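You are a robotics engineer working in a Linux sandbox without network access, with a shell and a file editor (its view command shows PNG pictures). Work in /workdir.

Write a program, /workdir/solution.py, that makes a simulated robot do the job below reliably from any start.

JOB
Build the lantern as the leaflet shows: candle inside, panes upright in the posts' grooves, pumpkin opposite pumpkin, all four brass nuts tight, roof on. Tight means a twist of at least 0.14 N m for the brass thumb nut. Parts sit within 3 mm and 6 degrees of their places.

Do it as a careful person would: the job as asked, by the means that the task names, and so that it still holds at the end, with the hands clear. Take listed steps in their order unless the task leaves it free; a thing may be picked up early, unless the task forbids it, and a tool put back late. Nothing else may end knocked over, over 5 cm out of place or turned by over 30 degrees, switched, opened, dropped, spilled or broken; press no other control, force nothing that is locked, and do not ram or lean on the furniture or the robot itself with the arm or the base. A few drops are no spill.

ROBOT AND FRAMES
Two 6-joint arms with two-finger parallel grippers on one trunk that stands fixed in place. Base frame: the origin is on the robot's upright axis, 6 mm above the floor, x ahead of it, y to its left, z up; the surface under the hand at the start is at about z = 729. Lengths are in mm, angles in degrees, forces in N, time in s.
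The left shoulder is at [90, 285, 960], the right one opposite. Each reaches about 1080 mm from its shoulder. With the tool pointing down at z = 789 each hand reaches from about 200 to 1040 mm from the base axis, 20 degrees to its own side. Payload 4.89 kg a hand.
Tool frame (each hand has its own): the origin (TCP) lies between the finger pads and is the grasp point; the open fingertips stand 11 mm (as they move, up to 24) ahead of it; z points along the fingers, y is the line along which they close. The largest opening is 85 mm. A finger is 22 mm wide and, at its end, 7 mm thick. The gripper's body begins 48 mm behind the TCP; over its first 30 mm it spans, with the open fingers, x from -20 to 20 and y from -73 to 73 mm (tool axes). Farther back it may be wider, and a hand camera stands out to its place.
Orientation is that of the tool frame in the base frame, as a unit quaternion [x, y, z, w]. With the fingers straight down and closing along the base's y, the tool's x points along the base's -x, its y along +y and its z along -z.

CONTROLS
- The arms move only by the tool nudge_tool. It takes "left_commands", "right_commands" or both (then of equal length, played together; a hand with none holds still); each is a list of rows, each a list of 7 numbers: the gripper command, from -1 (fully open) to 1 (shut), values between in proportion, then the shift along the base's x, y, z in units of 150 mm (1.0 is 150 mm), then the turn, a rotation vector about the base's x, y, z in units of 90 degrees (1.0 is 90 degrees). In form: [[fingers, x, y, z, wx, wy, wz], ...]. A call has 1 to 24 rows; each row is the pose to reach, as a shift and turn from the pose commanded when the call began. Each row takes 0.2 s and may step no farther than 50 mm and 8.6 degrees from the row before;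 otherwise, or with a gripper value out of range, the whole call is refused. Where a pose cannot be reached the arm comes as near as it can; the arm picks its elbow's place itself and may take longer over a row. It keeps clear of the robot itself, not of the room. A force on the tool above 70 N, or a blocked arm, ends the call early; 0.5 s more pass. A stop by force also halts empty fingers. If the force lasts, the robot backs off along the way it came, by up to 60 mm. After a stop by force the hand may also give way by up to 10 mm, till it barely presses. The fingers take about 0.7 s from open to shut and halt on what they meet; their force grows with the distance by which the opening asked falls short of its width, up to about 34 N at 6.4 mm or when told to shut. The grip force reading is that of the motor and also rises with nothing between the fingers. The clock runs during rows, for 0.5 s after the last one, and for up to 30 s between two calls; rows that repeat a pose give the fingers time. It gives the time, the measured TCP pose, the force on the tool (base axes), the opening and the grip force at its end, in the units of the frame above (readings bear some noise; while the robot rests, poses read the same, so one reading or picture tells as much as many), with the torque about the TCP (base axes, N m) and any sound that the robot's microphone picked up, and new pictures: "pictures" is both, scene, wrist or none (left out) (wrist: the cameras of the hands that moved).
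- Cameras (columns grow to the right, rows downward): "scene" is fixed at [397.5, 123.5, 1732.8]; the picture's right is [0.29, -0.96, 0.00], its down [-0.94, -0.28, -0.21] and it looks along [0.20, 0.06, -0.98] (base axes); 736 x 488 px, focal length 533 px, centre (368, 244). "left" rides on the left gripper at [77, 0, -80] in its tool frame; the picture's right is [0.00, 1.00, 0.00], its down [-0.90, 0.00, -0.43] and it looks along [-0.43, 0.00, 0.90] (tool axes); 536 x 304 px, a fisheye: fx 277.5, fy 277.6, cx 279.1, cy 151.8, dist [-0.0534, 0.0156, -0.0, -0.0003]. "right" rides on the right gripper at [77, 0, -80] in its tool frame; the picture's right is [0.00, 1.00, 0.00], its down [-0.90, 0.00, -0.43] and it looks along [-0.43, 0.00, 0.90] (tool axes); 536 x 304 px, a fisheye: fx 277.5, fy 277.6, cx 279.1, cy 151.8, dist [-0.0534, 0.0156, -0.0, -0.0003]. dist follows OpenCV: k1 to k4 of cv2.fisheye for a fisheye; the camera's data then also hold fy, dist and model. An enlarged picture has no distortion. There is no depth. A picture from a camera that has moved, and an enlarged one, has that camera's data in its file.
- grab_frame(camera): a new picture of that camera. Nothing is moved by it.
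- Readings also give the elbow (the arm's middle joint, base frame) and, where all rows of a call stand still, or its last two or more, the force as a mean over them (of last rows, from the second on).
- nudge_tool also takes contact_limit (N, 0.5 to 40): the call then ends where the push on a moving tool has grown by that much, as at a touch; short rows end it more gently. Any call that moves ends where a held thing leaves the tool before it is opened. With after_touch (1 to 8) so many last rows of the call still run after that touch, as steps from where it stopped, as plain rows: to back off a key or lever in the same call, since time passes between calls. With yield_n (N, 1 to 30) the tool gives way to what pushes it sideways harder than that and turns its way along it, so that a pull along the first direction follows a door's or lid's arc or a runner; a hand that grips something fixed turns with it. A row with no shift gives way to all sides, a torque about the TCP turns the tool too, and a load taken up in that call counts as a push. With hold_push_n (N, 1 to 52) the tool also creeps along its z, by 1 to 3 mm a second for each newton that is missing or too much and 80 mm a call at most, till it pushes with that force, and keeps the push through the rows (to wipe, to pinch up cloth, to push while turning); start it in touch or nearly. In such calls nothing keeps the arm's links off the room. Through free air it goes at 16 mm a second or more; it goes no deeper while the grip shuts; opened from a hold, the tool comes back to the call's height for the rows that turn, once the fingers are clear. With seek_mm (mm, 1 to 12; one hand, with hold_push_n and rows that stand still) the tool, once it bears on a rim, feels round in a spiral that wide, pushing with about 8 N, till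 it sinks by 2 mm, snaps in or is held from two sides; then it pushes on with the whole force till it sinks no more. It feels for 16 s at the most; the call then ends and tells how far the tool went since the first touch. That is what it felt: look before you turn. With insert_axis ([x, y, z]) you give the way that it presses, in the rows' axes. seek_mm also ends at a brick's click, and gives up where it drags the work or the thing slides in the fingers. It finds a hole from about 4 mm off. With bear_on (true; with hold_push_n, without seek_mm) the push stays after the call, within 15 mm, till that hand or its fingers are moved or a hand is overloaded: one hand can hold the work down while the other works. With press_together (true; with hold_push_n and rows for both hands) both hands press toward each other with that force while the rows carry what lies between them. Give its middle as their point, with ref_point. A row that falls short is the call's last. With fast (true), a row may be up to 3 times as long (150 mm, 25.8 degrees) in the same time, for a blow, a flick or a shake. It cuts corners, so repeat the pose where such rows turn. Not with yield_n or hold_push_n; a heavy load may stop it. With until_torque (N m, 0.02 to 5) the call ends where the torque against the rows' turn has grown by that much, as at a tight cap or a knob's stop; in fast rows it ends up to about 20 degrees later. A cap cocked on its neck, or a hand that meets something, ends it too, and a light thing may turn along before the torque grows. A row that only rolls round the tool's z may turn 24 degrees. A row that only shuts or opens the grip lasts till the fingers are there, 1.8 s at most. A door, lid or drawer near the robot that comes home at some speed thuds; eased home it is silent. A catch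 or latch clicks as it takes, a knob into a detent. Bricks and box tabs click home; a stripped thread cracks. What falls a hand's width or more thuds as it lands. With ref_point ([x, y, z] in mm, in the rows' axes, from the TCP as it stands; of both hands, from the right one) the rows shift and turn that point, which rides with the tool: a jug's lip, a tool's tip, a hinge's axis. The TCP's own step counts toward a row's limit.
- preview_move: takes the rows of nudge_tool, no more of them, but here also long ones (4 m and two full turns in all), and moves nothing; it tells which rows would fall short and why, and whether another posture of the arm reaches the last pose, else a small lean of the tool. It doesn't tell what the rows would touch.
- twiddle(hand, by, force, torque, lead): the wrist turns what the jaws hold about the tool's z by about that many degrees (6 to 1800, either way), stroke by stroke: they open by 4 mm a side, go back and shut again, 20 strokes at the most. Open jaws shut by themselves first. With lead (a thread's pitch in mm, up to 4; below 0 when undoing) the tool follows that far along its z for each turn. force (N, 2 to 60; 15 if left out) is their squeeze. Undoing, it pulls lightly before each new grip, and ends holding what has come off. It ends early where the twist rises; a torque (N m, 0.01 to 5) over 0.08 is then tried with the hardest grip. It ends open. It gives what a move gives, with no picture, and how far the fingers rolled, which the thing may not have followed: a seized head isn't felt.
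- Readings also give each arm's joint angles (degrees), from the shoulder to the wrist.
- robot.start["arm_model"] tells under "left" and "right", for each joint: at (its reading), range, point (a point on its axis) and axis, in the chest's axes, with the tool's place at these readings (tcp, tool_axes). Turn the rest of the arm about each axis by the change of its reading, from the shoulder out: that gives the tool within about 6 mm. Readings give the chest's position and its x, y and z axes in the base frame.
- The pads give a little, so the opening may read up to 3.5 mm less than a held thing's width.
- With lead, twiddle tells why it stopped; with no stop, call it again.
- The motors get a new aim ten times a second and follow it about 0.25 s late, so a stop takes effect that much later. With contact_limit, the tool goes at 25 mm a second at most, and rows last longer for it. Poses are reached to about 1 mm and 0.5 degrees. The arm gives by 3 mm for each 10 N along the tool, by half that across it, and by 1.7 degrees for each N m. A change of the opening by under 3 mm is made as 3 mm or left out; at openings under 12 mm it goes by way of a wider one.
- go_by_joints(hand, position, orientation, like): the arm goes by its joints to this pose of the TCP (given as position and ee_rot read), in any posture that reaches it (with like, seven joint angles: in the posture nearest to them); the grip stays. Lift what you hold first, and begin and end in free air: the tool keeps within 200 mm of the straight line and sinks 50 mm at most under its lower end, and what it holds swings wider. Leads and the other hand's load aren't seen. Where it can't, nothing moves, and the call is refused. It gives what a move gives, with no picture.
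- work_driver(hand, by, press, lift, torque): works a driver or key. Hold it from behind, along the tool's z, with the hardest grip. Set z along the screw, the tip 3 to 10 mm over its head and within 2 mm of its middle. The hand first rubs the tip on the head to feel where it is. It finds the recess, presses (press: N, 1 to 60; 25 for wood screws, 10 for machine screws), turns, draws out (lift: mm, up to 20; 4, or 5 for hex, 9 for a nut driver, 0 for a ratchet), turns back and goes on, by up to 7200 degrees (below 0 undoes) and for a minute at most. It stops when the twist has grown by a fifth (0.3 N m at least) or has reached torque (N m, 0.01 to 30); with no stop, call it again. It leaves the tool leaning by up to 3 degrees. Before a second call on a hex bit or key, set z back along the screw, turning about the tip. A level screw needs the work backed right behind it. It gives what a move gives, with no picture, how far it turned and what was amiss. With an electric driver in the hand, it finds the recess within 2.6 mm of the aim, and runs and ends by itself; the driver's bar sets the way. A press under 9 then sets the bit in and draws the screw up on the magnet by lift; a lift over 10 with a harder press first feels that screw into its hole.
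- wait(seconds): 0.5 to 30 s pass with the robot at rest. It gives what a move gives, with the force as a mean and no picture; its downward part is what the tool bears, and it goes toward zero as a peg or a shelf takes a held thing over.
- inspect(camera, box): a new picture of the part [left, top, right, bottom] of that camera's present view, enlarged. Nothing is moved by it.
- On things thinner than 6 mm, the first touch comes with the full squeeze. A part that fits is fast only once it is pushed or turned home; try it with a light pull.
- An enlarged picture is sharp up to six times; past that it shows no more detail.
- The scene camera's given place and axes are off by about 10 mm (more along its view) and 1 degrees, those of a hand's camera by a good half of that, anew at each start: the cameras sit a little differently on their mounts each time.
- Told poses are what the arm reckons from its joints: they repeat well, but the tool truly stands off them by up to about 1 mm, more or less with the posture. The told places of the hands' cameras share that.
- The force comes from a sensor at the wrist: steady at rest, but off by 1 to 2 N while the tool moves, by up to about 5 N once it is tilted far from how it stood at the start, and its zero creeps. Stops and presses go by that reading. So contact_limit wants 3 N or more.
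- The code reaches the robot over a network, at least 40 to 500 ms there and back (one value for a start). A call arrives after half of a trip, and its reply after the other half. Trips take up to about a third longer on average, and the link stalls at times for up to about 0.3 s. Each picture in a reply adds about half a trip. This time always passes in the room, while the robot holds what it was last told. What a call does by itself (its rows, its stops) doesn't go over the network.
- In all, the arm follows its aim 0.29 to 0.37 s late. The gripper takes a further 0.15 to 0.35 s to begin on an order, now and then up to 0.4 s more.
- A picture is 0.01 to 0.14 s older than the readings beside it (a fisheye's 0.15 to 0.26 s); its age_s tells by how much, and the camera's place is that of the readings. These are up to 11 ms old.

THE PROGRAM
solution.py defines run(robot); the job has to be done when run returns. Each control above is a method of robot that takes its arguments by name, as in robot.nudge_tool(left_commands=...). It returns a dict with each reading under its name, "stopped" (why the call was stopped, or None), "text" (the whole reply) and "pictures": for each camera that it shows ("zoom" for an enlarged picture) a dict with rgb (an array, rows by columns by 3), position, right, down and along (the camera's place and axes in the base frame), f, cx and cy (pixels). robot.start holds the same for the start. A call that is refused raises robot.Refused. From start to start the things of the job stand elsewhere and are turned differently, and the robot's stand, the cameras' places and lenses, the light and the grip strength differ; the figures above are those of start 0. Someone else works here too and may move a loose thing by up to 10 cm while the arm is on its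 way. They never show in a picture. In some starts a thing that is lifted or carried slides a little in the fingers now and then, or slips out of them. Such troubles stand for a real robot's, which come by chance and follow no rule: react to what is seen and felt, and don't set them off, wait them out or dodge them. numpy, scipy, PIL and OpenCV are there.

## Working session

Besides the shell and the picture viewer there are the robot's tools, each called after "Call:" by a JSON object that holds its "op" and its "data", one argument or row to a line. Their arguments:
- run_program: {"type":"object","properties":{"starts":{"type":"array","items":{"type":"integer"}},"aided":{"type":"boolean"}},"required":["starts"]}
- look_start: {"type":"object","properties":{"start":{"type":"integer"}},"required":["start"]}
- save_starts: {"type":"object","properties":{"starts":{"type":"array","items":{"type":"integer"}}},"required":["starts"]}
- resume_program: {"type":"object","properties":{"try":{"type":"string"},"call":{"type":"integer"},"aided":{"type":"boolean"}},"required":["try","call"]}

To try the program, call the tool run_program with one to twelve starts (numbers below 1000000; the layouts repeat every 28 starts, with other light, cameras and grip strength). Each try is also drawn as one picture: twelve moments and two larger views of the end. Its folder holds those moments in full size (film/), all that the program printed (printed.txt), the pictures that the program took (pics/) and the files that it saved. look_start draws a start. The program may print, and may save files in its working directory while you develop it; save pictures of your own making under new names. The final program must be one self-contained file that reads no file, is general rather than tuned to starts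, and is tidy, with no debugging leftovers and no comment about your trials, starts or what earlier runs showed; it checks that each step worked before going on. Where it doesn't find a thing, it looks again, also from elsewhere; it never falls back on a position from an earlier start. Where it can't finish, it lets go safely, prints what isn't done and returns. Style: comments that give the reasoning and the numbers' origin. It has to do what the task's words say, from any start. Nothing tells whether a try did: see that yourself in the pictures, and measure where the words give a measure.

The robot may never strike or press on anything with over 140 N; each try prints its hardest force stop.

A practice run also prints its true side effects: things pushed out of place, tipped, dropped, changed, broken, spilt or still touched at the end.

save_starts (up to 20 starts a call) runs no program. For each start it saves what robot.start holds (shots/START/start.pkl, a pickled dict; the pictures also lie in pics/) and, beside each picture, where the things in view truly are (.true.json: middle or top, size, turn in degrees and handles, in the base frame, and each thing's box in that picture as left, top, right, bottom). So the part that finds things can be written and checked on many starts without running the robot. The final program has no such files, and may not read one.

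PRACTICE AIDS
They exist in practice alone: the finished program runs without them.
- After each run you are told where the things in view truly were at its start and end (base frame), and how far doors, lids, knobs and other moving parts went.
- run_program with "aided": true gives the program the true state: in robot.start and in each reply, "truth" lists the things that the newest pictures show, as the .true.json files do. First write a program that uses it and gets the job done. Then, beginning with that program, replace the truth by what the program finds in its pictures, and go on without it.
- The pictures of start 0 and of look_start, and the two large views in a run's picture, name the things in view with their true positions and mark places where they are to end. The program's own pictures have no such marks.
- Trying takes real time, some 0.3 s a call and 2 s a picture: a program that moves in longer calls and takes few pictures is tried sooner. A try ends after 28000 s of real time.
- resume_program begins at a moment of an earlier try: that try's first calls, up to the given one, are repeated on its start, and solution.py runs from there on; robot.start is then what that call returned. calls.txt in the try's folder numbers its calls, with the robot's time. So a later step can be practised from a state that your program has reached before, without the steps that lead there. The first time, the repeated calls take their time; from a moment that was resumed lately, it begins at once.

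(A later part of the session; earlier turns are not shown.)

```bash
cd /workdir && sed -n 420,800p src/40_job.py
```

```text
        self.note("  dragged", hand.coordinates(hand.aim), hand.force)
        thing.place = pose(*(hand.aim - place)[:2, 3]) @ thing.place
        self.let_go()

    def pick(self, thing, grasp):
        hand, shape = self.hand, thing.shape

        def short_by(distance):
            place = thing.place @ grasp.place
            return pose(*-distance * pad_axes(place)[:3, 1]) @ place

        def approach(place):
            if hand.feel(place):
                raise Setback(f"the hand touched something on its way to the {shape.name}")

        hand.opening = grasp.opening
        outlook = short_by(35 + max(-10, thing.corners[:, 2].max() - short_by(0)[2, 3]))
        self.travel(self.over(outlook, max(CRUISE, outlook[2, 3] - self.table)), rest=0)
        approach(outlook)
        # Someone may have moved it meanwhile; from here it is also measured best.
        view = hand.close_view(thing.corners)
        quality, place = recognise(view, thing, 2, [0], ON_TABLE, self.around(thing))
        if quality < 0.5:
            quality, place = recognise(view, thing, 5, [0], LEANING, self.around(thing))
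        change = untwist(inv(thing.place) @ place)
        self.note("  again", quality, change)
        thing.place = place if shape.period else place @ turn(z=-change[5])
        if quality < 0.5 or (shape.period and norm(change[3:]) > 10):
            raise Setback(f"the {shape.name} is not as it was seen")
        approach(short_by(3))
        hand.settle(short_by(0), np.zeros(3), tolerance=0.6)
        grip = inv(hand.tool) @ thing.place
        hand.set_fingers(0)
        self.note("  gripped", hand.width, untwist(grip @ grasp.place), hand.force)
        if abs(hand.width - grasp.width) > 2.5:
            raise Setback(f"the jaws read {hand.width} mm, which is not the {shape.name}")
        # The pads centre it and square it up between them.
        hand.grip = twist(untwist(grip @ grasp.place) * [1, 0, 1, 0, 1, 0]) @ inv(grasp.place)
        hand.load, hand.grasp, hand.source = shape, grasp, thing.place
        self.loose.remove(thing)
        hand.go(raised(hand.aim, max(25, self.table + LOW - thing.corners[:, 2].min())), step=10)

    def room(self, place, part, obstacles):
        """The least gap round the hand at that place and the part that it moves."""
        hand = self.hand
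        if not all(hand.reaches(station, 5, hand.width) for station in (place, raised(place, CARRY))):
            return -np.inf
        return min(part.distance(obstacles).min(), self.corner.distance(part.corners).min(),
                   hand.clearance(place, hand.width, obstacles))

    def low_leg(self, start, spot, obstacles):
        """How far the hand gets toward that spot with its load, without rising."""
        hand, way = self.hand, 3 * [start]
        for place in hand.path(start, pose(*(spot - apply(start @ hand.grip, hand.load.middle))[:2]) @ start, step=20):
            if self.room(place, Thing(hand.load, place @ hand.grip), obstacles) < 20:
                break
            way.append(place)
        return way[-3]  # 40 mm short of what hinders it, to leave room for picking it up

    def bring_near(self, goal):
        """Carries a part low as far as there is room, so that it cannot fall far or onto others."""
        hand, obstacles, ways = self.hand, self.obstacles(), []
        grid = itertools.product(np.linspace(SWEEP_ROWS[0], SWEEP_ROWS[-1], 4), np.linspace(-SWEEP_WIDTH / 2, SWEEP_WIDTH / 2, 6), [0])
        for spot in (goal, *apply(self.corner.place, list(grid))):
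            bend = self.low_leg(hand.aim, spot, obstacles)
            end = self.low_leg(bend, goal, obstacles)
            length = norm((bend - hand.aim)[:2, 3]) + norm((end - bend)[:2, 3])
            ways.append((-LOW * length - CARRY * norm((goal - apply(end @ hand.grip, hand.load.middle))[:2]), bend, end))
        self.note("  low", *[(place - hand.aim)[:2, 3] for place in best(ways)[1:]], (goal - hand.aim[:3, 3])[:2])
        hand.go(*best(ways)[1:], step=20)

    def lift(self, step):
        hand = self.hand
        hand.go(self.aloft(Thing(hand.load, hand.aim @ hand.grip)) @ inv(hand.grip), step=step)

    def holds(self):
        return self.hand.load and self.hand.width > self.hand.grasp.width - 3

    def view_load(self):
        hand = self.hand
        if not self.holds():
            raise Setback(f"the {hand.load.name} has slipped out")
        return hand.close_view(apply(hand.tool @ hand.grip, hand.load.corners), 14)

    def measure_load(self):
        """Checks that the part is still held, and measures how.

        One picture tells depth only to about 2 mm, so the simplest account that fits is taken.
        """
        view = self.view_load()
        quality, place = fit_load(view, [(across, 0) for across in range(-2, 3)], AS_GRIPPED)
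        quality, place = best([(quality + 0.05, place), fit_slide(view)])
        pads = pad_axes(view.tool)
        free, knocked = recognise(view, Thing(view.load, place), 10, np.arange(-15, 16, 1.5), KNOCKED, frame=pads)
        self.note("  load", untwist(inv(view.tool) @ place @ inv(view.grip)), quality, free, untwist(inv(place) @ knocked), self.hand.width)
        if free > quality and (quality < 0.5 or norm(untwist(inv(place) @ knocked)[3:]) > 1.5):
            quality, place = free, knocked
        if quality < 0.45:
            raise Setback(f"the {view.load.name} has turned in the fingers")
        # The end near the camera rules these fits, but it is the foot that has to go in.
        quality, by_foot = fit([view], Thing(view.load.foot, place), FOOT_ASIDE, frame=pads)
        self.note("  foot", quality, view.tool[:3, :3].T @ (by_foot - place)[:3, 3])
        self.hand.grip = inv(view.tool) @ (by_foot if quality > 0.5 else place)

    def measure_slide(self):
        """A part that seems to stop short may only have slid down in the fingers."""
        view = self.view_load()
        (part,) = view.held
        quality, place = fit_slide(view, [self.lantern])
        slide = (part.place - place)[2, 3]
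        self.note("  slide", quality, slide)
        if quality > 0.5 and abs(slide) > 0.9:  # any less is the scatter of a fit
            self.hand.grip = view.grip = inv(view.tool) @ raised(part.place, -slide)
        return view

    def follow_socket(self, view, target):
        """Where the socket under the held post is now: the post drags the base along by its rod."""
        seat, (base, *others) = inv(self.lantern.place) @ target, self.parts()
        quality, place = recognise(view, base, 3, [0], (2, 2, 0.02, 0.005, 0.005, 0.5), view.held + others)
        self.note("  socket", quality, (place @ seat - target)[:2, 3])
        if quality > 0.5:
            self.lantern.place = place
        return self.lantern.place @ seat

    def carry(self, target):
        self.travel(self.aloft(Thing(self.hand.load, target)) @ inv(self.hand.grip))

    def lower(self, target, catches, doubt=0.5, tries=8):
        """Feels the held part straight down onto the target; tells whether it got there.

        Where it catches on an edge, it is lifted and tried a little to the side, since sliding it
        would drag the lantern along.
        """
        hand, offset = self.hand, np.zeros(2)

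        def tool_at(height):
            return pose(*offset, height) @ target @ inv(hand.grip)

        def miss():
            return (hand.tool @ hand.grip - target)[:3, 3]

        hunch, lowest = Hunch(offset, doubt), max(catches)
        # Seats are felt within 1 mm of their height, so half way to the last edge is safe.
        start, seated = lowest + 4, np.clip(min(catches) / 2, 2, 8)
        while tries:
            hand.settle(tool_at(start), hand.grip[:3, 3])
            heights = [start]
            while heights[-1] > -4:  # a stop takes 0.3 s, so it goes at 5 mm/s near every edge
                gap = min(heights[-1] - edge for edge in (*catches, 0) if heights[-1] - edge > -4)
                heights.append(heights[-1] - np.clip(gap - 4, 1, 25))
            hand.play([tool_at(height) for height in heights[1:]], contact_limit=TOUCH)
            if not self.holds():
                break
            view = self.measure_slide() if miss()[2] > seated else None
            height, drag = miss()[2], np.zeros(2)
            self.note("  lowered", offset, miss()[:2], height, untwist(inv(target) @ hand.tool @ hand.grip)[3:])
            if height <= seated:
                return height > -3.3  # else it has met nothing
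            on_rim = hand.load is POST and height < 6 < max(catches)
            if on_rim:
                socket = self.follow_socket(view, target)
                target, drag = socket, (socket - target)[:2, 3]
            if height < lowest - 5:  # it has passed an edge, so this offset was about right
                hunch = Hunch((0, 0), 0.4) if on_rim else Hunch(miss()[:2], 0.6)
                lowest, tries = height, max(tries, 10)
            hunch.caught_at(miss()[:2])
            hunch.dragged_at(miss()[:2], drag)
            offset, start, tries = hunch.best_try(), height + 2.5, tries - 1
            hand.go(raised(hand.aim, 4))
        return False

    def let_go(self):
        hand = self.hand
        hand.set_fingers(min(WIDE_OPEN, hand.width + 11) if hand.opening == 0 else hand.opening)
        hand.load = None
        hand.go(self.over(hand.aim, max(CRUISE + 20, hand.aim[2, 3] - self.table)), step=20)
        hand.opening = WIDE_OPEN

    def set_down(self, target):
        shape = self.hand.load
        self.carry(target)
        self.hand.source = target
        self.measure_load()
        self.lower(target, [RACK_TOP - RACK_FLOOR if shape in PANES else 5])
        self.loose.insert(0, Thing(shape, target))
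        self.let_go()

    # -- building

    def opening_for(self, shape, seat, view):
        """Where a part has to go in: panes follow their two posts, nuts their rod."""
        target, parts, shifts = self.lantern.place @ seat, self.parts(), []
        posts = [part for part in parts if part.shape is POST and norm((part.middle - target[:3, 3])[:2]) < 50]
        for part in [Thing(TIP, target)] * (shape is NUT) + posts * (shape in PANES):
            if shape is NUT:
                quality, place = fit([view], part, (1, 1, 0.02, 0.02, 0.02, 0.02), view.held)
            else:
                blockers = [other for other in parts if other is not part] + view.held
                quality, place = fit([view], part, (0.5, 0.5, 0.05, 0.4, 0.4, 1.5), blockers)
            shifts.append(apply(place - part.place, 2 * part.shape.middle)[:2].clip(-1.3, 1.3) * (quality > 0.5))
        self.note("  guides", *shifts)
        return pose(*np.mean(shifts, axis=0)) @ target if shifts else target

    def ways_in(self, shape):
        """Every open seat for that part, in each of the turns that it may have: (number, seat)."""
        return [(number, way) for number, seat in enumerate(self.open_seats.get(shape, [])) for way in equivalents(shape, seat)]

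    def insert(self):
        """Brings the held part to a seat. Gives the seat's number and place."""
        hand, shape = self.hand, self.hand.load
        ways, stop = self.ways_in(shape), THREAD_START * (shape is NUT)
        for doubt, tries in ((0.5, 6), (0.7, 8), (1.0, 12)):
            # They are rated 10 mm higher up, since the fingertips come equally close to any seat.
            cost, choice = self.best_way(hand.grasp, [self.lantern.place @ raised(way, 10) for _, way in ways], self.obstacles())
            if not np.isfinite(cost):
                break
            seat = ways[choice][1]
            self.carry(self.lantern.place @ seat)
            self.measure_load()
            view = self.measure_lantern()
            if not view:
                self.find_lantern()
                self.take_stock()
                continue
            target = raised(self.opening_for(shape, seat, view), stop)
            # A part that slips out on its way in may well have fallen into place.
            if self.lower(target, np.subtract(CATCHES[shape], stop), doubt, tries) or not self.holds():
                return ways[choice]
            self.lift(step=10)
        raise Setback(f"the {shape.name} does not go in")

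    def screw_down(self):
        """Runs the held nut down its rod and tightens it. Gives the twist that it got.

        The lantern would turn along before the nut is tight, so the hand presses it onto the
        table meanwhile: the arm's give makes 3 N of each mm.
        """
        hand, grasp = self.hand, self.hand.grasp
        nut = (hand.tool @ hand.grip)[:3, 3]
        # A first turn about the nut's own axis catches the thread, however it sits in the fingers.
        hand.load = None
        hand.go(*[pose(*nut, -angle) @ pose(*-nut) @ hand.aim for angle in (20, 40, 60)])
        gap, heading = THREAD_START - PITCH / 6, hand.heading(nut)
        lowest = self.table + FRAME_TOP + grasp.place[2, 3] + 1
        slack, twists, felt = [], [0.0, 0.0], []

        def tool_at(roll, press=0.0):
            return tool_pose((*nut[:2], lowest + max(gap, 0) - press), heading + roll)

        def rolled():
            return hand.coordinates(hand.aim)[3] - heading

        def roll_to(end, opening, press=0.0, step=ROLL_DEGREES, **options):
            hand.opening, start = opening, tool_at(rolled(), press)
            return hand.play([hand.aim, hand.aim, start, *hand.path(start, tool_at(end, press), step_degrees=step)], **options)

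        def wind_back(limit):
            """Goes back by whole flats of the nut, as near to that roll as they allow."""
            roll_to(limit - (limit - rolled()) % NUT.period, grasp.opening)
            slack.append(hand.torque[2])

        for _ in range(12):  # 7 strokes would do
            wind_back(166)
            start = rolled()
            # Noise alone reaches 0.05 N m. A stop comes 0.3 s late, so the last strokes are slow.
            stopped = roll_to(-150, 0, 1.5, ROLL_DEGREES if gap > 1 else ROW_DEGREES, until_torque=0.1)
            gap -= PITCH * (start - rolled()) / 360
            self.note("  stroke", gap, bool(stopped), hand.torque[2], hand.force, hand.width)
            if abs(hand.width - grasp.width) > 2.5:
                raise Setback("the nut has come off its rod")
            # The stop has undone it a little. It is tightened in steps of about 0.06 N m; if the
            # pads slide over the corners twice before that is done, a quick swing takes it farther.
            for swing in (0, 0, 68, 68) if stopped else ():
                wind_back(20)
                for step in (swing, 7, 7, 7, 7, 7, 7):
                    roll_to(rolled() - step, 0, 3.5)
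                    twists = sorted([*twists, hand.torque[2] - np.mean(slack[-6:])])
                    felt.append(hand.torque[2] - np.mean(slack[-6:]))
                    if twists[-2] > 1.35 * TIGHT:  # the highest reading may be noise
                        self.note("  twist", np.array(felt), hand.force, hand.width)
                        return twists[-2]
                self.note("  twist", np.array(felt), hand.force, hand.width); felt = []
                if twists[-1] < 0.7 * TIGHT:  # not on the frame yet
                    break
            if twists[-2] > 0.8 * TIGHT:
                break
        return twists[-2]

    def check(self, shape, seat):
        """Looks whether the part sits where it should."""
        for aside in (0, 80, -80):
            self.look_at(Thing(BASE, pose(y=aside) @ self.lantern.place))
            part = Thing(shape, self.lantern.place @ seat)
            if not self.measure_lantern(part):
                self.find_lantern()
            part.place = self.lantern.place @ seat
            view = self.hand.close_view(part.corners)
            turns = all_turns(shape) if shape is NUT else [0]
            quality, place = recognise(view, part, 1, turns, (0.7, 0.7, 0.3, 0.5, 0.5, 3), [self.lantern])
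            share = colour_share([view], Thing(shape, place), [self.lantern])
            off = inv(part.place) @ place
            self.note("  sits", quality, share, untwist(off), self.hand.reading["clock"])
            if quality > max(0.45, 0.8 - share) and norm(apply(off, shape.middle) - shape.middle) < 3 and tilt_of(off) < 6:
                return
        raise Setback(f"the {shape.name} is not on its seat")

    def fetch(self, thing):
        """Puts a part on the lantern, or at least where it can be reached better."""
        grasp, stopover = self.plan(thing)
        if not grasp:
            self.drag_out(thing)
            return
        self.tried.append(thing.place @ grasp.place)
        self.pick(thing, grasp)
        if grasp.straight and not self.setbacks:  # else things may lie where the sweep does not tell
            self.bring_near((self.lantern.place if stopover is None else stopover)[:3, 3])
        self.lift(step=25)
        if stopover is None:
            self.mount()
        else:
            self.set_down(stopover)
        self.tried.pop()

    def mount(self):
        shape = self.hand.load
        number, seat = self.insert()
        if shape is NUT and self.screw_down() < TIGHT:
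            self.faults.append("a nut is not tight")
        self.let_go()
        self.check(shape, seat)
        del self.open_seats[shape][number]
        self.built.append((shape, seat))
        self.setbacks = 0
        self.lantern.shape = Shape("lantern", period=90)
        for part in self.built:
            self.lantern.shape.include(*part)

    def empty_hand(self):
        """A part that is still held goes back where it came from, by feel alone if need be."""
        hand = self.hand
        with contextlib.suppress(Setback):
            if self.holds():
                self.set_down(hand.source)
        if self.holds():
            hand.feel(self.over(hand.aim, 20))
        self.let_go()

    def persist(self, task, done, attempts):
        """Works at a task till it is done. After a setback, anything may lie elsewhere."""
        troubled = False
        for _ in range(attempts):
            try:
                if troubled:
                    self.empty_hand()
                    if self.builder.calibrated:
                        self.survey(self.setbacks - 1)
                troubled = False
                self.checkpoint()
                task()
            except Setback as setback:
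                print(f"Setback: {setback}.")
                troubled = True
                self.setbacks += 1
            if done():
                return True
        return False

    def build(self):
        going = self.persist(self.prepare, self.prepared, 3)
        for shape, seats in self.open_seats.items():
            going = going and self.persist(lambda: self.fetch(self.find(shape)), lambda: not seats, 10 + 4 * len(seats))
        for step in ([] if going else [self.empty_hand]) + [self.park]:
            with contextlib.suppress(Setback):
                step()
        self.faults += [f"{len(seats)} x {shape.name} not fitted" for shape, seats in self.open_seats.items() if seats]
        print("Not done: " + ", ".join(self.faults) + "." if self.faults else "The lantern is built.")


def run(robot):
    Job(robot).build()
```

```bash
cd /workdir && cat src/30_arm.py src/35_kit.py
```

```text
# ---------------------------------------------------------------- arms

FINGERS_DOWN = turn(y=180)
WIDE_OPEN = 85.0
TOUCH = 4.0  # N; the force reads up to 2 N off while the arm moves
ROW_MM, ROW_DEGREES, ROLL_DEGREES, MAX_ROWS = 45.0, 7.4, 22.6, 24  # just within nudge_tool's limits


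def tool_pose(position, yaw, lean=(0, 0, 0)):
    """Fingers down, turned by yaw (0: camera toward the robot), then leant over."""
    return twist([*position, *lean]) @ pose(yaw=yaw) @ FINGERS_DOWN


class Hand:
    """One arm with its gripper and camera."""

    # Link lengths as robot.start["arm_model"] gives them: upper arm, forearm, sideways
    # offset of the wrist, first to second wrist joint, wrist to TCP.
    UPPER, FORE, OFFSET, WRIST, TOOL = 425.0, 392.0, 134.0, 100.0, 242.0
    GIRTH = 62.0           # how far a wrist joint's housing reaches from its centre
    STRAIGHT_DOWN = 875.0  # how far the hand gets without leaning, as high as parts are carried

    def __init__(self, robot, side, facing, corner):
        self.robot, self.side, self.facing, self.corner = robot, side, facing, corner
        self.outward = 1 if side == "left" else -1
        self.reading = start = robot.start
        first_joint = np.array(start["arm_model"][side]["point"][0])
        self.shoulder = apply(facing, start["chest position"] + first_joint @ np.array(start["chest axes"]))
        self.aim = self.tool
        self.opening = min(self.width, WIDE_OPEN)
        self.lens = start["pictures"][side]
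        self.first_mount = inv(self.tool) @ self.told_camera(self.lens)
        self.mount_samples = [np.zeros(6)]
        self.mount = self.first_mount  # the camera in the tool frame, as told
        self.mount_error = np.eye(4)   # where it truly sits, seen from there
        self.calibrated = False
        self.load = None               # the shape in the fingers
        self.grip = None               # its place in the tool frame
        self.grasp = None              # how it was meant to be held
        self.source = None             # where it can be put back

    # -- readings

    @property
    def tool(self):
        place = pose(*self.reading[self.side + "_position"])
        place[:3, :3] = Rotation.from_quat(self.reading[self.side + "_ee_rot"]).as_matrix()
        return self.facing @ place

    @property
    def width(self):
        return self.reading[self.side + "_width"]

    @property
    def force(self):
        return np.array(self.reading.get(self.side + "_mean force", self.reading[self.side + "_ft_force"]))

    @property
    def torque(self):
        return np.array(self.reading[self.side + "_ft_torque"])

    def told_camera(self, picture):
        place = pose(*picture["position"])
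        place[:3, :3] = Rotation.from_matrix(np.c_[picture["right"], picture["down"], picture["along"]]).as_matrix()
        return self.facing @ place

    # -- reach

    def stretch(self, point):
        return norm((point - self.shoulder)[:2])

    def heading(self, wrist):
        """Direction of the arm's plane, which passes beside the wrist."""
        x, y = (wrist - self.shoulder)[:2]
        aside = np.arcsin(min(1.0, self.OFFSET / self.stretch(wrist)))
        return np.degrees(np.arctan2(y, x) + self.outward * aside)

    def posture(self, place):
        """The centres of the elbow and of the three wrist joints, and the roll joint's angle."""
        along = place[:3, 2]
        third = place[:3, 3] - self.TOOL * along
        across = pose(yaw=self.heading(third))[:3, 1]
        axis = np.cross(along, across)
        axis /= max(norm(axis), 1e-6)
        second = third - self.WRIST * axis
        offset = self.outward * self.OFFSET * across
        span = second + offset - self.shoulder
        cosine = (self.UPPER ** 2 + span @ span - self.FORE ** 2) / (2 * self.UPPER * norm(span))
        upper_arm = Rotation.from_rotvec(-np.arccos(min(cosine, 1)) * across).apply(self.UPPER * span / norm(span))
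        roll = np.arctan2(np.cross(axis, place[:3, 0]) @ along, -axis @ place[:3, 0])
        return np.array([self.shoulder - offset + upper_arm, second + offset, second, third]), np.degrees(roll)

    def reaches(self, place, spare=0.0, opening=WIDE_OPEN):
        """The elbow must stay bent, by under 159 degrees, and the roll under its 175. Hand and wrist keep
        off the trunk, leaflet and walls, and the elbow out of the room behind, which no camera sees."""
        (elbow, *wrist), roll = self.posture(place)
        body = Thing(gripper_shape(round(opening)), place)
        return (230 < norm(wrist[0] - self.shoulder) < self.UPPER + self.FORE - 8 - spare and abs(roll) < 165
                and min(place[0, 3], wrist[2][0]) > 290 and elbow[0] > -140
                and self.corner.distance(wrist).min() > self.GIRTH + spare
                and self.corner.distance(body.skin[::2]).min() > spare)

    def clearance(self, place, opening, points):
        """The least distance between these points and the hand or wrist at that place."""
        wrist = self.posture(place)[0][1:]
        near = points[norm(points - apply(place, -70 * UP), axis=1) < 150]
        return min(Thing(gripper_shape(round(opening)), place).distance(near).min(initial=np.inf),
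                   norm(points[::8, None] - wrist, axis=2).min(initial=np.inf) - self.GIRTH)

    def nearest_station(self, place):
        """That pose, drawn toward the middle of the arm's range till it is in reach."""
        middle = self.shoulder[:2] * [1, 0.6] + [480, 0]
        for share in np.arange(0, 1, 0.02):
            station = pose(*share * (middle - place[:2, 3])) @ place
            if self.reaches(station, spare=20):
                break
        return station

    def coordinates(self, place):
        """Position, yaw and lean, with the yaw counted the way that the roll joint can go."""
        axis = np.cross(-UP, place[:3, 2])
        lean = axis / max(norm(axis), 1e-9) * np.degrees(np.arctan2(norm(axis), -place[2, 2]))
        yaw = yaw_of(turn(*-lean) @ place @ inv(FINGERS_DOWN))
        heading = self.heading(place[:3, 3] - self.TOOL * place[:3, 2])
        return np.r_[place[:3, 3], heading + wrap(yaw - heading), lean]

    # -- moving

    def path(self, start, end, step=ROW_MM, step_degrees=ROW_DEGREES):
        first, last = self.coordinates(start), self.coordinates(end)
        change = last - first
        rows = int(np.ceil(max(norm(change[:3]) / step, norm(change[3:]) / step_degrees) - 1e-6))
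        stations = (first + change * row / rows for row in range(1, rows + 1))
        return [tool_pose(at[:3], at[3], at[4:]) for at in stations]

    def play(self, places, **options):
        """Runs through these poses, one a row. Gives the reason if it was stopped."""
        for first in range(0, len(places), MAX_ROWS):
            start, batch = self.aim, places[first:first + MAX_ROWS]
            fingers = 1 - 2 * self.opening / WIDE_OPEN
            rows, previous = [], np.zeros(3)
            for place in batch:
                turned = untwist(place @ inv(start))[3:]
                if norm(turned - previous) > 180:  # past half a turn, keep counting the same way round
                    turned *= 1 - 360 / norm(turned)
                motion = apply(inv(self.facing), [(place - start)[:3, 3] / 150, turned / 90])
                rows.append([fingers, *motion.ravel().tolist()])
                previous = turned
            try:
                self.reading = self.robot.nudge_tool(**{self.side + "_commands": rows}, **options)
            except self.robot.Refused as refusal:
                raise Setback(f"a move was refused: {refusal}") from None
            self.aim = batch[-1]
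            off = untwist(inv(self.aim) @ self.tool)
            if self.reading["stopped"] or norm(off[:3]) > 8 or norm(off[3:]) > 4:
                self.aim = self.halted_on([start, *batch])
                return self.reading["stopped"] or "the arm fell short"
        return None

    def halted_on(self, places):
        """After a stop, the robot aims at that point of the rows' line which the tool has got to."""
        line, here = np.array([self.coordinates(place) for place in places]), self.coordinates(self.tool)
        steps = np.diff(line, axis=0)
        shares = ((here - line[:-1]) * steps).sum(axis=1) / ((steps ** 2).sum(axis=1) + 1e-9)
        at = min(line[:-1] + shares.clip(0, 1)[:, None] * steps, key=lambda point: norm(point - here))
        return tool_pose(at[:3], at[3], at[4:]) if norm(at - here) < 2 else self.tool

    def go(self, *places, step=ROW_MM, step_degrees=ROW_DEGREES, rest=0):
        """Moves through free air; rest rows at the end let the arm come to a stand."""
        rows = []
        for start, end in zip((self.aim, *places), places):
            rows += self.path(start, end, step, step_degrees)
        stopped = self.play(rows + rest * [places[-1]])
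        if stopped:
            raise Setback(f"the {self.side} hand did not arrive: {stopped}")

    def feel(self, place):
        """Moves slowly; tells whether it touched something on the way."""
        return bool(self.play(self.path(self.aim, place, step=10), contact_limit=TOUCH))

    def settle(self, target, point, tolerance=0.35):
        """Brings a point of the tool onto its aim.

        The arm lands up to 1 mm and half a degree off, but reads where it is. It leaves out or
        overdoes moves as small as that, so each correction goes by a short detour.
        """
        self.go(target, step=15, rest=1)
        pivot = pose(*apply(target, point))
        for _ in range(3):
            miss = untwist(inv(pivot) @ self.tool @ inv(target) @ pivot)
            askew = norm(miss[3:]) > tolerance
            if norm(miss[:2]) < tolerance and not askew:
                break
            miss[3:] *= askew
            self.aim = pivot @ twist(0.65 * miss) @ inv(pivot) @ self.aim  # the rest is the reading's noise
            wiggle = pose(*point / 2) @ turn(x=1.2 * askew, z=1.2 * askew) @ pose(*-point / 2)
            self.go(raised(target, 1.5) @ wiggle, target, rest=1)

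    def set_fingers(self, opening):
        self.opening = opening
        self.play(3 * [self.aim])  # the gripper may begin up to 0.75 s late

    # -- looking

    def view(self, picture):
        # Both readings are rounded; their mean relation is good to a few hundredths.
        self.mount_samples.append(untwist(inv(self.tool @ self.first_mount) @ self.told_camera(picture)))
        self.mount = self.first_mount @ twist(np.median(self.mount_samples, axis=0))
        return View(picture, self)

    def wide_view(self):
        return self.view(self.robot.grab_frame(camera=self.side)["pictures"][self.side])

    def close_view(self, points, margin=8.0):
        """An enlarged picture of these points, with a margin in mm round them."""
        local = apply(inv(self.tool @ self.mount @ self.mount_error), points)
        pixels = fisheye_pixels(self.lens, local)
        scale = self.lens["f"] / norm(local, axis=1).mean()
        # At least 80 mm across: any closer, the bevels on the edges show as edges of their own.
        extra = max(margin * scale, (80 * scale - np.ptp(pixels, axis=0).max()) / 2)
        size = np.array(self.lens["rgb"].shape[1::-1])
        low = np.clip(pixels.min(axis=0) - extra, 0, size - 40)
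        high = np.clip(pixels.max(axis=0) + extra, low + 40, size)
        box = [int(side) for side in (*low, *high)]
        return self.view(self.robot.inspect(camera=self.side, box=box)["pictures"]["zoom"])


# ---------------------------------------------------------------- the kit

# The leaflet's steps, each with its parts' seats on the base.
STEPS = {
    CANDLE: [pose(z=DECK)],
    POST: [quarter @ pose(*RODS[2], SOCKET_FLOOR) for quarter in QUARTERS],
    PUMPKIN: [quarter @ pose(0, RODS[2, 1], DECK) for quarter in QUARTERS[0::2]],
    LEAF: [quarter @ pose(0, RODS[2, 1], DECK) for quarter in QUARTERS[1::2]],
    FRAME: [pose(z=POST_TOP)],
    NUT: [quarter @ pose(*RODS[2], FRAME_TOP) for quarter in QUARTERS],
    ROOF: [pose(z=FRAME_TOP - SPIGOT)],
}

# The heights over its seat at which a part meets an edge on its way in.
CATCHES = {
    CANDLE: [RING_TOP - DECK],
    POST: [edge - SOCKET_FLOOR for edge in (ROD_TOP, SHANK_TOP, DECK)],
    **{pane: [POST_TOP - DECK] for pane in PANES},
    FRAME: [edge - POST_TOP for edge in (ROD_TOP, SHANK_TOP)],
    NUT: [ROD_TOP - FRAME_TOP],
    ROOF: [SPIGOT],
}

PITCH = 0.8         # M5
THREAD_START = 4.8  # a nut drops over the rod's tip and meets the thread this far over its seat
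TIGHT = 0.14        # N m, as the job asks


def tipped(shape, tilt, spin=0):
    """The shape turned by spin and then tipped toward x, touching the table, its middle over the origin."""
    place = turn(y=tilt) @ turn(z=spin)
    return pose(*-apply(place, shape.middle)[:2], -apply(place, shape.corners)[:, 2].min()) @ place


NUT_FACETS = [*itertools.product((58, 88, 128, 145), (0, 22.5)), (180, 0)]  # tilt and spin

# The ways in which a thing can rest: as it is laid out, and once it has fallen. Those that
# wide pictures can tell apart come with the colours of their sections at some heights.
RESTS = {
    BASE: [(pose(), [("walnut", 15)])],
    RACK: [(pose(), [("pine", 18), ("vivid", 18)])],
    CANDLE: [(pose(), [("cream", 36), ("amber", 51)]), (tipped(CANDLE, 90), [("cream", 28)])],
    POST: [(pose(), [("pine", 45), ("pine", 80)]), (tipped(POST, 90), [("pine", 14)]), (tipped(POST, 90, 180), [])],
    **{pane: [(pose(z=RACK_FLOOR), [(pane.colour, 82)]), (tipped(pane, 90, 90), [(pane.colour, 3)]), (pose(), [])]
       for pane in PANES},
    FRAME: [(pose(), [("walnut", 7)])],
    NUT: [(pose(), [("brass", 10)])] + [(tipped(NUT, *way), []) for way in NUT_FACETS],
    ROOF: [(pose(), [("black", 7.5)])],
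}


class Grasp:
    """A place of the tool in a part's frame.

    With the part in that attitude, the pads close on a point of it and reach depth below that;
    the hand faces yaw and leans about the line along which they close.
    """

    def __init__(self, attitude, width, point, depth, yaw, lean, risk=0):
        self.width, self.opening = width, width + 11.0
        dip = 11.0 * abs(np.sin(np.radians(lean)))  # of a leaning pad's lower corner
        tips = pose(*apply(attitude, point) + (dip - depth) * UP, yaw) @ turn(y=180 + lean)
        self.place = inv(attitude) @ tips @ pose(z=-fingertip(width))
        self.straight = lean == 0 and tilt_of(attitude) == 0
        self.risk = risk + max(0, 6 - depth) / 2


STEEP = (-45, 45, -54, 54)  # leans for what is out of reach otherwise


def standing_grasps(width, points, depths, yaws):
    return [Grasp(pose(), width, *way, lean, risk=10 * (lean in STEEP))
            for *way, lean in itertools.product(points, depths, yaws, (0, -15, 15, -30, 30, *STEEP))]


BAR = (FRAME_WIDTH + FRAME_WINDOW) / 4
GRASPS = {
    BASE: standing_grasps(46.0, [(0, 0, RING_TOP)], [4.2], range(0, 360, 90)),  # by its ring, between the rods
    CANDLE: standing_grasps(38.0, [(0, 0, 25)], [9], range(0, 360, 15)),
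    POST: standing_grasps(20.0, [(0, 0, 74)], [16], range(0, 360, 90)),
    **{pane: standing_grasps(PANE_THICKNESS, [(0, 0, 74)], [18, 3, -5], (0, 180)) for pane in PANES},
    # The frame is wider than the jaws open, so one finger goes into its window.
    FRAME: (standing_grasps(29.5, [(0, -BAR, 10), (0, BAR, 10)], [8.2], (0, 180))
            + standing_grasps(29.5, [(-BAR, 0, 10), (BAR, 0, 10)], [8.2], (90, 270))),
    NUT: standing_grasps(19.6, [(0, 0, 9.5)], [6], range(0, 360, 45)),
    ROOF: standing_grasps(17.0, [(0, 0, 33.5)], [9], range(0, 360, 15)),
}
FINGERTIPS = Grasp(pose(), 0, (0, 0, 0), 0, 0, 0)


class Fallen:
    """How a part that has fallen over is gripped across its axis and stood up.

    sides are the spins that bring two faces between the pads, stations the places on its axis,
    stands the tilts at which it may be let go. One grip turns it by a right angle at the most,
    but a squat part tips onto its foot by itself. One that is nearly a ball can also be taken askew.
    """

    def __init__(self, width, sides, stations, depths, stands, ball=False):
        self.sides, self.depths, self.stands = sides, depths, stands
        self.widths = {yaw: width + 1.4 * bool(yaw % 180) for yaw in range(0, 360, 30 if ball else 180)}
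        self.points = [station * UP for station in stations]

    def spin(self, thing):
        return min(self.sides, key=lambda spin: (thing.place @ turn(z=-spin))[2, 0])

    def grasps(self, thing):
        attitude = turn(y=tilt_of(thing.place)) @ turn(z=self.spin(thing))
        ways = itertools.product(self.points, self.depths, self.widths, (0, -20, 20, -35, 35, *STEEP))
        return [Grasp(attitude, self.widths[yaw], point, depth, yaw, lean, risk=6 * bool(yaw % 180))
                for point, depth, yaw, lean in ways]


FALLEN = {
    CANDLE: Fallen(38.0, range(0, 360, 2), [25], [13], (0, 12)),
    POST: Fallen(20.0, range(0, 360, 90), [29, 61], [8.5], (0, 180)),  # it is the same either way up
    **{pane: Fallen(PANE_WIDTH, (90, 270), [13, 73], [12, 1.7], (0,)) for pane in PANES},  # by its edges
    NUT: Fallen(19.6, range(0, 360, 2), [9.3], [8, 6], (0, 18), ball=True),
    ROOF: Fallen(60.0, range(0, 360, 90), [7.5], [6], (0, 35)),
}


def equivalents(shape, place):
    return [place @ turn(z=angle) for angle in range(0, 360, shape.period or 15)]


def fit_rests(view, thing, table, span, doubt, blockers):
    """A part's fits, as (quality, place), for those ways of resting that suit the height of its hint."""
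    shape, fits = thing.shape, []
    rests = [Thing(shape, pose(*thing.middle[:2], table) @ rest) for rest, _ in RESTS[shape]]
    misfits = np.array([abs(rest.middle[2] - thing.middle[2]) for rest in rests])
    for rest in itertools.compress(rests, misfits < misfits.min() + 4.5):
        quality, place = recognise(view, rest, span, all_turns(shape, None if rest.upright else 360), doubt, blockers)
        fits.append((quality, tilted_like(rest.place, place)))
    return fits


def fit_anyhow(views, thing, table, blockers):
    """The best fit of a part that may as well lean on something as rest on the table."""
    rested = [place for view in views for _, place in fit_rests(view, thing, table, 14, ON_TABLE, blockers)]
    fits = []
    for places, doubt, bonus in ((rested, ON_TABLE, 0.06), (rested + search_askew(views, thing, blockers), ASKEW, 0)):
        for place in places:
            for _ in range(3):
                quality, place = fit(views, Thing(thing.shape, place), doubt, blockers)
            if colour_share(views, Thing(thing.shape, place), blockers) > 0.35:
                fits.append((quality + bonus, place))
    return best([(0.0, thing.place), *fits])
```

```bash
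cd /workdir && cat src/00_head.py src/10_geometry.py
```

```text
"""Builds the harvest lantern in the leaflet's order: candle, posts, pumpkin panes,
leaf panes, frame, nuts, roof.

Parts are found by colour in a sweep of wide pictures and then measured by fitting
their edges to enlarged ones. The fits have about 0.7 mm of play a side, so the
hand's camera is first calibrated on the lantern's base, and both the lantern and
the part in the fingers are measured anew before each part goes in. Lengths are in
mm, angles in degrees; poses are 4 x 4 matrices in the base frame, which is first
turned so that the table lies ahead.
"""
import contextlib
import functools
import itertools

import cv2
import numpy as np
from scipy import ndimage, optimize
from scipy.spatial import ConvexHull
from scipy.spatial.transform import Rotation


class Setback(Exception):
    """A step did not work; its text tells what was seen or felt."""


# ---------------------------------------------------------------- poses

inv = np.linalg.inv
norm = np.linalg.norm
UP = np.array([0.0, 0.0, 1.0])


def twist(motion):
    """The pose for a shift (first three numbers) and a rotation vector (last three)."""
    result = np.eye(4)
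    result[:3, :3] = Rotation.from_rotvec(motion[3:], degrees=True).as_matrix()
    result[:3, 3] = motion[:3]
    return result


def untwist(place):
    return np.r_[place[:3, 3], Rotation.from_matrix(place[:3, :3]).as_rotvec(degrees=True)]


def pose(x=0.0, y=0.0, z=0.0, yaw=0.0):
    return twist([x, y, z, 0, 0, yaw])


def turn(x=0.0, y=0.0, z=0.0):
    return twist([0, 0, 0, x, y, z])


def raised(place, height):
    return pose(z=height) @ place


def apply(place, points):
    return np.asarray(points) @ place[:3, :3].T + place[:3, 3]


def yaw_of(place):
    return np.degrees(np.arctan2(place[1, 0], place[0, 0]))


def tilt_of(place):
    return np.degrees(np.arccos(np.clip(place[2, 2], -1, 1)))


def tilted_like(model, place):
    """That place, with exactly the tilt of the model."""
    return pose(*place[:3, 3], yaw_of(place @ inv(model))) @ pose(*-model[:3, 3]) @ model


def wrap(angle, period=360.0):
    return (angle + period / 2) % period - period / 2


def best(options):
    """Of (score, ...) tuples, the one with the highest score."""
    return max(options, key=lambda option: option[0])


QUARTERS = [turn(z=90 * k) for k in range(4)]


# ---------------------------------------------------------------- shapes

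def rectangle(width, depth=None, middle=(0, 0)):
    half = np.array([width, width if depth is None else depth]) / 2
    return half * [[1, 1], [-1, 1], [-1, -1], [1, -1]] + middle


def polygon(radius, corners, middle=(0, 0)):
    angles = np.arange(corners) * 2 * np.pi / corners
    return radius * np.c_[np.cos(angles), np.sin(angles)] + middle


def at_height(outline, z):
    return np.c_[outline, np.full(len(outline), float(z))]


class Solid:
    """A convex body; it hides edges from a camera and stands in the hand's way."""

    def __init__(self, corners):
        hull = ConvexHull(corners)
        self.corners = hull.points[hull.vertices]
        self.triangles = hull.points[hull.simplices]
        self.planes = np.unique(hull.equations.round(5), axis=0)

    def heights(self, points):
        """For each face, how far the points lie outside it."""
        return (np.inner(self.planes[:, :3], points).T + self.planes[:, 3]).T

    def distance(self, points):
        return self.heights(points).max(axis=0)

    def hides(self, points, eye):
        # The body is shrunk by 0.1 mm, so that it does not hide its own near edges.
        start, end = self.heights(points) + 0.1, self.heights([eye]) + 0.1
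        crossing = start / np.where(start == end, 1e-9, start - end)
        enters = np.where(start > 0, np.where(end > 0, 2.0, crossing), 0.0).max(axis=0)
        leaves = np.where((start <= 0) & (end > 0), crossing, 1.0).min(axis=0)
        return enters < leaves

    def skin(self, spacing):
        """Points all over the surface, about that far apart."""
        points = []
        for triangle in self.triangles:
            n = int(norm(triangle - np.roll(triangle, 1, axis=0), axis=1).max() / spacing) + 1
            shares = [(i, j, n - i - j) for i in range(n + 1) for j in range(n + 1 - i)]
            points.append(np.array(shares) @ triangle / n)
        points = np.vstack(points)
        _, keep = np.unique((points / spacing).round(), axis=0, return_index=True)
        return np.vstack([self.corners, points[keep]])


class Shape:
    """A part's bodies and visible edges. Its origin is the middle of its foot.

    period is the least turn about its upright axis that leaves it looking the same
    (0 for a round part), spacing the distance between the points of an edge, and
    fewest their least number.
    """

    def __init__(self, name, colour=None, period=360, spacing=4.0, fewest=1):
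        self.name, self.colour, self.period, self.spacing, self.fewest = name, colour, period, spacing, fewest
        self.solids, self.cylinders = [], []
        self.points, self.tangents = np.zeros((0, 3)), np.zeros((0, 3))

    def add_edge(self, points, tangents):
        self.points = np.vstack([self.points, points])
        self.tangents = np.vstack([self.tangents, tangents])

    def line(self, start, end):
        length = norm(end - start)
        count = max(self.fewest, round(length / self.spacing))
        shares = 0.08 + 0.84 * (np.arange(count)[:, None] + 0.5) / count  # corners blur
        self.add_edge(start + shares * (end - start), np.tile((end - start) / length, (count, 1)))

    def loop(self, outline, z):
        corners = at_height(outline, z)
        for start, end in zip(corners, np.roll(corners, -1, axis=0)):
            self.line(start, end)

    def circle(self, radius, z, middle=(0, 0)):
        spokes = polygon(1.0, max(12, round(2 * np.pi * radius / self.spacing)))
        self.add_edge(at_height(radius * spokes + middle, z), at_height(spokes[:, ::-1] * [-1, 1], 0))

    def body(self, *levels):
        self.solids.append(Solid(np.vstack([at_height(*level) for level in levels])))

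    def faceted(self, *levels, solid=True):
        """A body with flat faces between outlines, each given as (outline, height)."""
        for level in levels:
            self.loop(*level)
        for lower, upper in zip(levels, levels[1:]):
            for start, end in zip(at_height(*lower), at_height(*upper)):
                self.line(start, end)
        if solid:
            self.body(*levels)

    def cylinder(self, radius, foot, top, middle=(0, 0)):
        self.cylinders.append((np.array(middle, float), radius, foot, top))
        self.body((polygon(radius, 16, middle), foot), (polygon(radius, 16, middle), top))

    def include(self, shape, seat):
        """Adds another shape that stands upright on that seat."""
        if shape is not NUT:  # a nut's edges lie wherever its thread has left them
            self.add_edge(apply(seat, shape.points[::2]), shape.tangents[::2] @ seat[:3, :3].T)
        self.solids += [Solid(apply(seat, solid.corners)) for solid in shape.solids]
        self.cylinders += [(apply(seat, [*middle, 0])[:2], radius, foot + seat[2, 3], top + seat[2, 3])
                           for middle, radius, foot, top in shape.cylinders]

    def edges(self, eye):
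        """Edge points and their directions; a cylinder's outline depends on the eye."""
        points, tangents = [self.points], [self.tangents]
        for middle, radius, foot, top in self.cylinders:
            toward = eye[:2] - middle
            if norm(toward) < 1.5 * radius:
                continue
            heights = np.linspace(foot, top, max(4, round((top - foot) / self.spacing)) + 2)[1:-1]
            for side in (-1, 1):
                angle = np.arctan2(toward[1], toward[0]) + side * np.arccos(radius / norm(toward))
                limb = middle + radius * np.array([np.cos(angle), np.sin(angle)])
                points.append(np.c_[np.tile(limb, (len(heights), 1)), heights])
                tangents.append(np.tile(UP, (len(heights), 1)))
        return np.vstack(points), np.vstack(tangents)

    def corners(self):
        return np.vstack([solid.corners for solid in self.solids])

    def skin(self):
        return np.vstack([solid.skin(5.0) for solid in self.solids])

    def foot(self):
        """The same bodies, with only their lowest edges."""
        shape, lowest = Shape(self.name), self.points[:, 2] == 0
        shape.solids = self.solids
        shape.add_edge(self.points[lowest], self.tangents[lowest])
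        return shape

    def middle(self):
        return UP * self.corners[:, 2].max() / 2


# The kit's sizes, triangulated from enlarged pictures of its parts.
RODS = rectangle(80.0)
DECK = 18.0          # top of the base's board
RING_TOP = 24.0      # rim of the candle's ring
SHANK_TOP, ROD_TOP = 110.0, 124.0  # between them lies the thread
SOCKET_FLOOR = 14.8  # the posts stand in square sockets, 21.6 wide
POST_HEIGHT = 89.7
PANE_WIDTH, PANE_THICKNESS, PANE_HEIGHT = 68.5, 4.0, 86.0
FRAME_WIDTH, FRAME_WINDOW, FRAME_HEIGHT = 110.0, 51.0, 10.0
POST_TOP = SOCKET_FLOOR + POST_HEIGHT
FRAME_TOP = POST_TOP + FRAME_HEIGHT
SPIGOT = 6.0         # the roof's plug, which goes into the frame's window
RACK_FLOOR, RACK_TOP = 6.0, 21.5


def base_shape():
    shape = Shape("base", "walnut", 90, 5.0)
    shape.faceted((rectangle(115.8), 2.0), (rectangle(115.8), DECK - 0.3))
    for rod in RODS:
        shape.loop(rectangle(21.7, middle=rod), DECK)
        shape.cylinder(2.35, DECK, ROD_TOP, rod)
    shape.circle(19.7, RING_TOP)
    shape.circle(23.0, RING_TOP)
    return shape


def candle_shape():
    shape = Shape("candle", "cream", 0, 2.5)
    shape.cylinder(19.0, 0.0, 43.0)
    shape.circle(19.0, 0.0)
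    shape.circle(17.6, 45.0)
    shape.cylinder(3.9, 49.5, 52.0)  # the flame's belly
    shape.body((polygon(2.0, 8), 45.0), (polygon(3.8, 8), 51.0), (polygon(0.5, 8), 61.0))
    shape.middle = 22.5 * UP  # of the wax
    return shape


def post_shape():
    """The grooves, 5.4 wide and 5 deep, open toward its x and y."""
    shape = Shape("post", "pine", 360, 1.6)
    outline = np.array([[10, -10], [10, -2.7], [5, -2.7], [5, 2.7], [10, 2.7], [10, 10],
                        [2.7, 10], [2.7, 5], [-2.7, 5], [-2.7, 10], [-10, 10], [-10, -10]])
    for z in (0.0, POST_HEIGHT):
        shape.loop(outline, z)
        shape.circle(3.2, z)
    shape.spacing = 8.0
    for foot, top in zip(at_height(outline, 0.0), at_height(outline, POST_HEIGHT)):
        shape.line(foot, top)
    shape.body((outline, 0.0), (outline, POST_HEIGHT))
    return shape


def pane_shape(name, colour):
    # The hand's camera sees it edge-on, where only the short edges tell its place.
    shape = Shape(name, colour, 180, 7.0, fewest=10)
    outline = rectangle(PANE_WIDTH, PANE_THICKNESS)
    shape.faceted((outline, 0.0), (outline, PANE_HEIGHT))
    return shape


def rack_shape():
    shape = Shape("rack", "pine", 180, 5.0)
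    shape.faceted((rectangle(90, 170), 0.0), (rectangle(90, 170), RACK_TOP))
    return shape


def frame_shape():
    shape = Shape("frame", "walnut", 90, 4.0)
    for width in (FRAME_WIDTH, FRAME_WINDOW):
        shape.faceted((rectangle(width), 0.0), (rectangle(width), FRAME_HEIGHT), solid=False)
    bar = rectangle(FRAME_WIDTH, (FRAME_WIDTH - FRAME_WINDOW) / 2, (0, (FRAME_WIDTH + FRAME_WINDOW) / 4))
    for outline in (bar, -bar, bar[:, ::-1], -bar[:, ::-1]):
        shape.body((outline, 0.0), (outline, FRAME_HEIGHT))
    for rod in RODS:
        shape.circle(3.2, FRAME_HEIGHT, rod)
    return shape


def nut_shape():
    """Eight-sided, 18.5 across the flats, which face its x and y."""
    shape = Shape("nut", "brass", 45, 1.5)
    octagon = polygon(1.0, 16)[1::2]
    shape.faceted(*[(radius * octagon, z) for radius, z in ((7.5, 0), (10, 4), (10, 14), (6, 19))])
    shape.circle(2.6, 0.0)
    return shape


def roof_shape():
    shape = Shape("roof", "black", 90, 3.0)
    shape.faceted((rectangle(49.7), 0.0), (rectangle(49.7), SPIGOT))
    shape.faceted((rectangle(60), SPIGOT), (rectangle(60), 9.0), (rectangle(18), 22.0))
    shape.cylinder(8.5, 29.0, 38.0)
    shape.circle(6.0, 41.0)
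    shape.body((polygon(5.0, 8), 22.0), (polygon(5.9, 8), 41.0))
    return shape


def tip_shape():
    """What a rod shows over the frame."""
    shape = Shape("rod's tip", spacing=0.8)
    shape.cylinder(2.5, 0.0, 10.0)
    shape.circle(2.5, 0.0)
    shape.circle(2.5, 10.0)
    return shape


def leaflet_shape():
    """Level sections through the pictures in its two lower rows; it leans back along its x."""
    shape = Shape("leaflet")
    for x, z, size, columns in ((25, 37, 64, (-100, 100)), (73, 101, 46, (-150, -50, 50, 150))):
        for outline in (rectangle(size, middle=(x, y)) for y in columns):
            shape.body((outline, z - 5), (outline, z + 5))
    return shape


def corner_shape():
    """The leaflet's A3 board, with 6 mm to spare, and the walls behind it and at its left."""
    shape = Shape("corner")
    shape.body((rectangle(196, 432, (90, 0)), 0.0), (rectangle(12, 432, (182, 0)), 248.0))
    for wall in (rectangle(400, 3000, (370, 0)), rectangle(3000, 400, (0, 740))):
        shape.body((wall, -500.0), (wall, 1500.0))
    return shape


BASE, CANDLE, POST, RACK = base_shape(), candle_shape(), post_shape(), rack_shape()
PUMPKIN, LEAF = pane_shape("pumpkin pane", "orange"), pane_shape("leaf pane", "green")
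FRAME, NUT, ROOF = frame_shape(), nut_shape(), roof_shape()
TIP, LEAFLET, CORNER = tip_shape(), leaflet_shape(), corner_shape()
PANES = (PUMPKIN, LEAF)


def fingertip(opening):
    """How far the tips stand ahead of the TCP: 11 open, 24 shut, on links of 57 mm."""
    return np.sqrt(57.15 ** 2 - (opening / 2 - 5.5) ** 2) - 32.5


@functools.lru_cache(maxsize=None)
def gripper_shape(opening):
    """The hand in its tool frame, as measured in pictures from the other hand."""
    shape = Shape("hand")
    tip, inner = fingertip(opening), opening / 2

    def slab(half_width, profile):
        shape.solids.append(Solid([(x, y, z) for x in (-half_width, half_width) for y, z in profile]))

    for side in (-1, 1):
        slab(11, rectangle(7.5, 37.5, (side * (inner + 3.75), tip - 18.75)))  # pad
        slab(8, rectangle(6, 32, (side * (inner + 10.5), tip - 22)))          # its back
        linkage = [(inner, tip - 37), (inner + 14, tip - 34), (inner + 31, tip - 43),
                   (max(inner + 31, 64), -70), (62, -90), (6, -72)]
        slab(18, np.array(linkage) * [side, 1])
    shape.body((rectangle(40, 50), -48), (rectangle(40, 80), -75), (rectangle(40, 80), -92))
    shape.body((polygon(40, 12), -90), (polygon(40, 12), -200))
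    shape.body((rectangle(46, 44, (82, 0)), -72), (rectangle(72, 44, (69, 0)), -115))   # camera, with a margin
    shape.body((rectangle(26, 40, (-42, 0)), -76), (rectangle(26, 40, (-42, 0)), -115))  # its plug
    return shape


class Thing:
    """A shape at a place."""

    def __init__(self, shape, place):
        self.shape, self.place = shape, place

    @property
    def middle(self):
        return apply(self.place, self.shape.middle)

    @property
    def corners(self):
        return apply(self.place, self.shape.corners)

    @property
    def skin(self):
        return apply(self.place, self.shape.skin)

    @property
    def radius(self):
        """Seen from above."""
        return norm((self.corners - self.middle)[:, :2], axis=1).max()

    @property
    def upright(self):
        return tilt_of(self.place) < 3

    def distance(self, points):
        local = apply(inv(self.place), points)
        return np.min([solid.distance(local) for solid in self.shape.solids], axis=0)

    def overlaps(self, other):
        return norm((self.middle - other.middle)[:2]) < 15 or self.distance(other.skin).min() < -6

    def covers(self, other):
        """Whether the other thing is over this one's board."""
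        return self.distance([*other.middle[:2], self.place[2, 3] + 10]) < 4

    def hides(self, points, eye):
        to_local = inv(self.place)
        points, eye = apply(to_local, points), apply(to_local, eye)
        hidden = np.zeros(len(points), bool)
        for solid in self.shape.solids:
            if solid.distance(eye) > 15:  # nearer than that is only the camera's own housing
                hidden |= solid.hides(points, eye)
        return hidden
```

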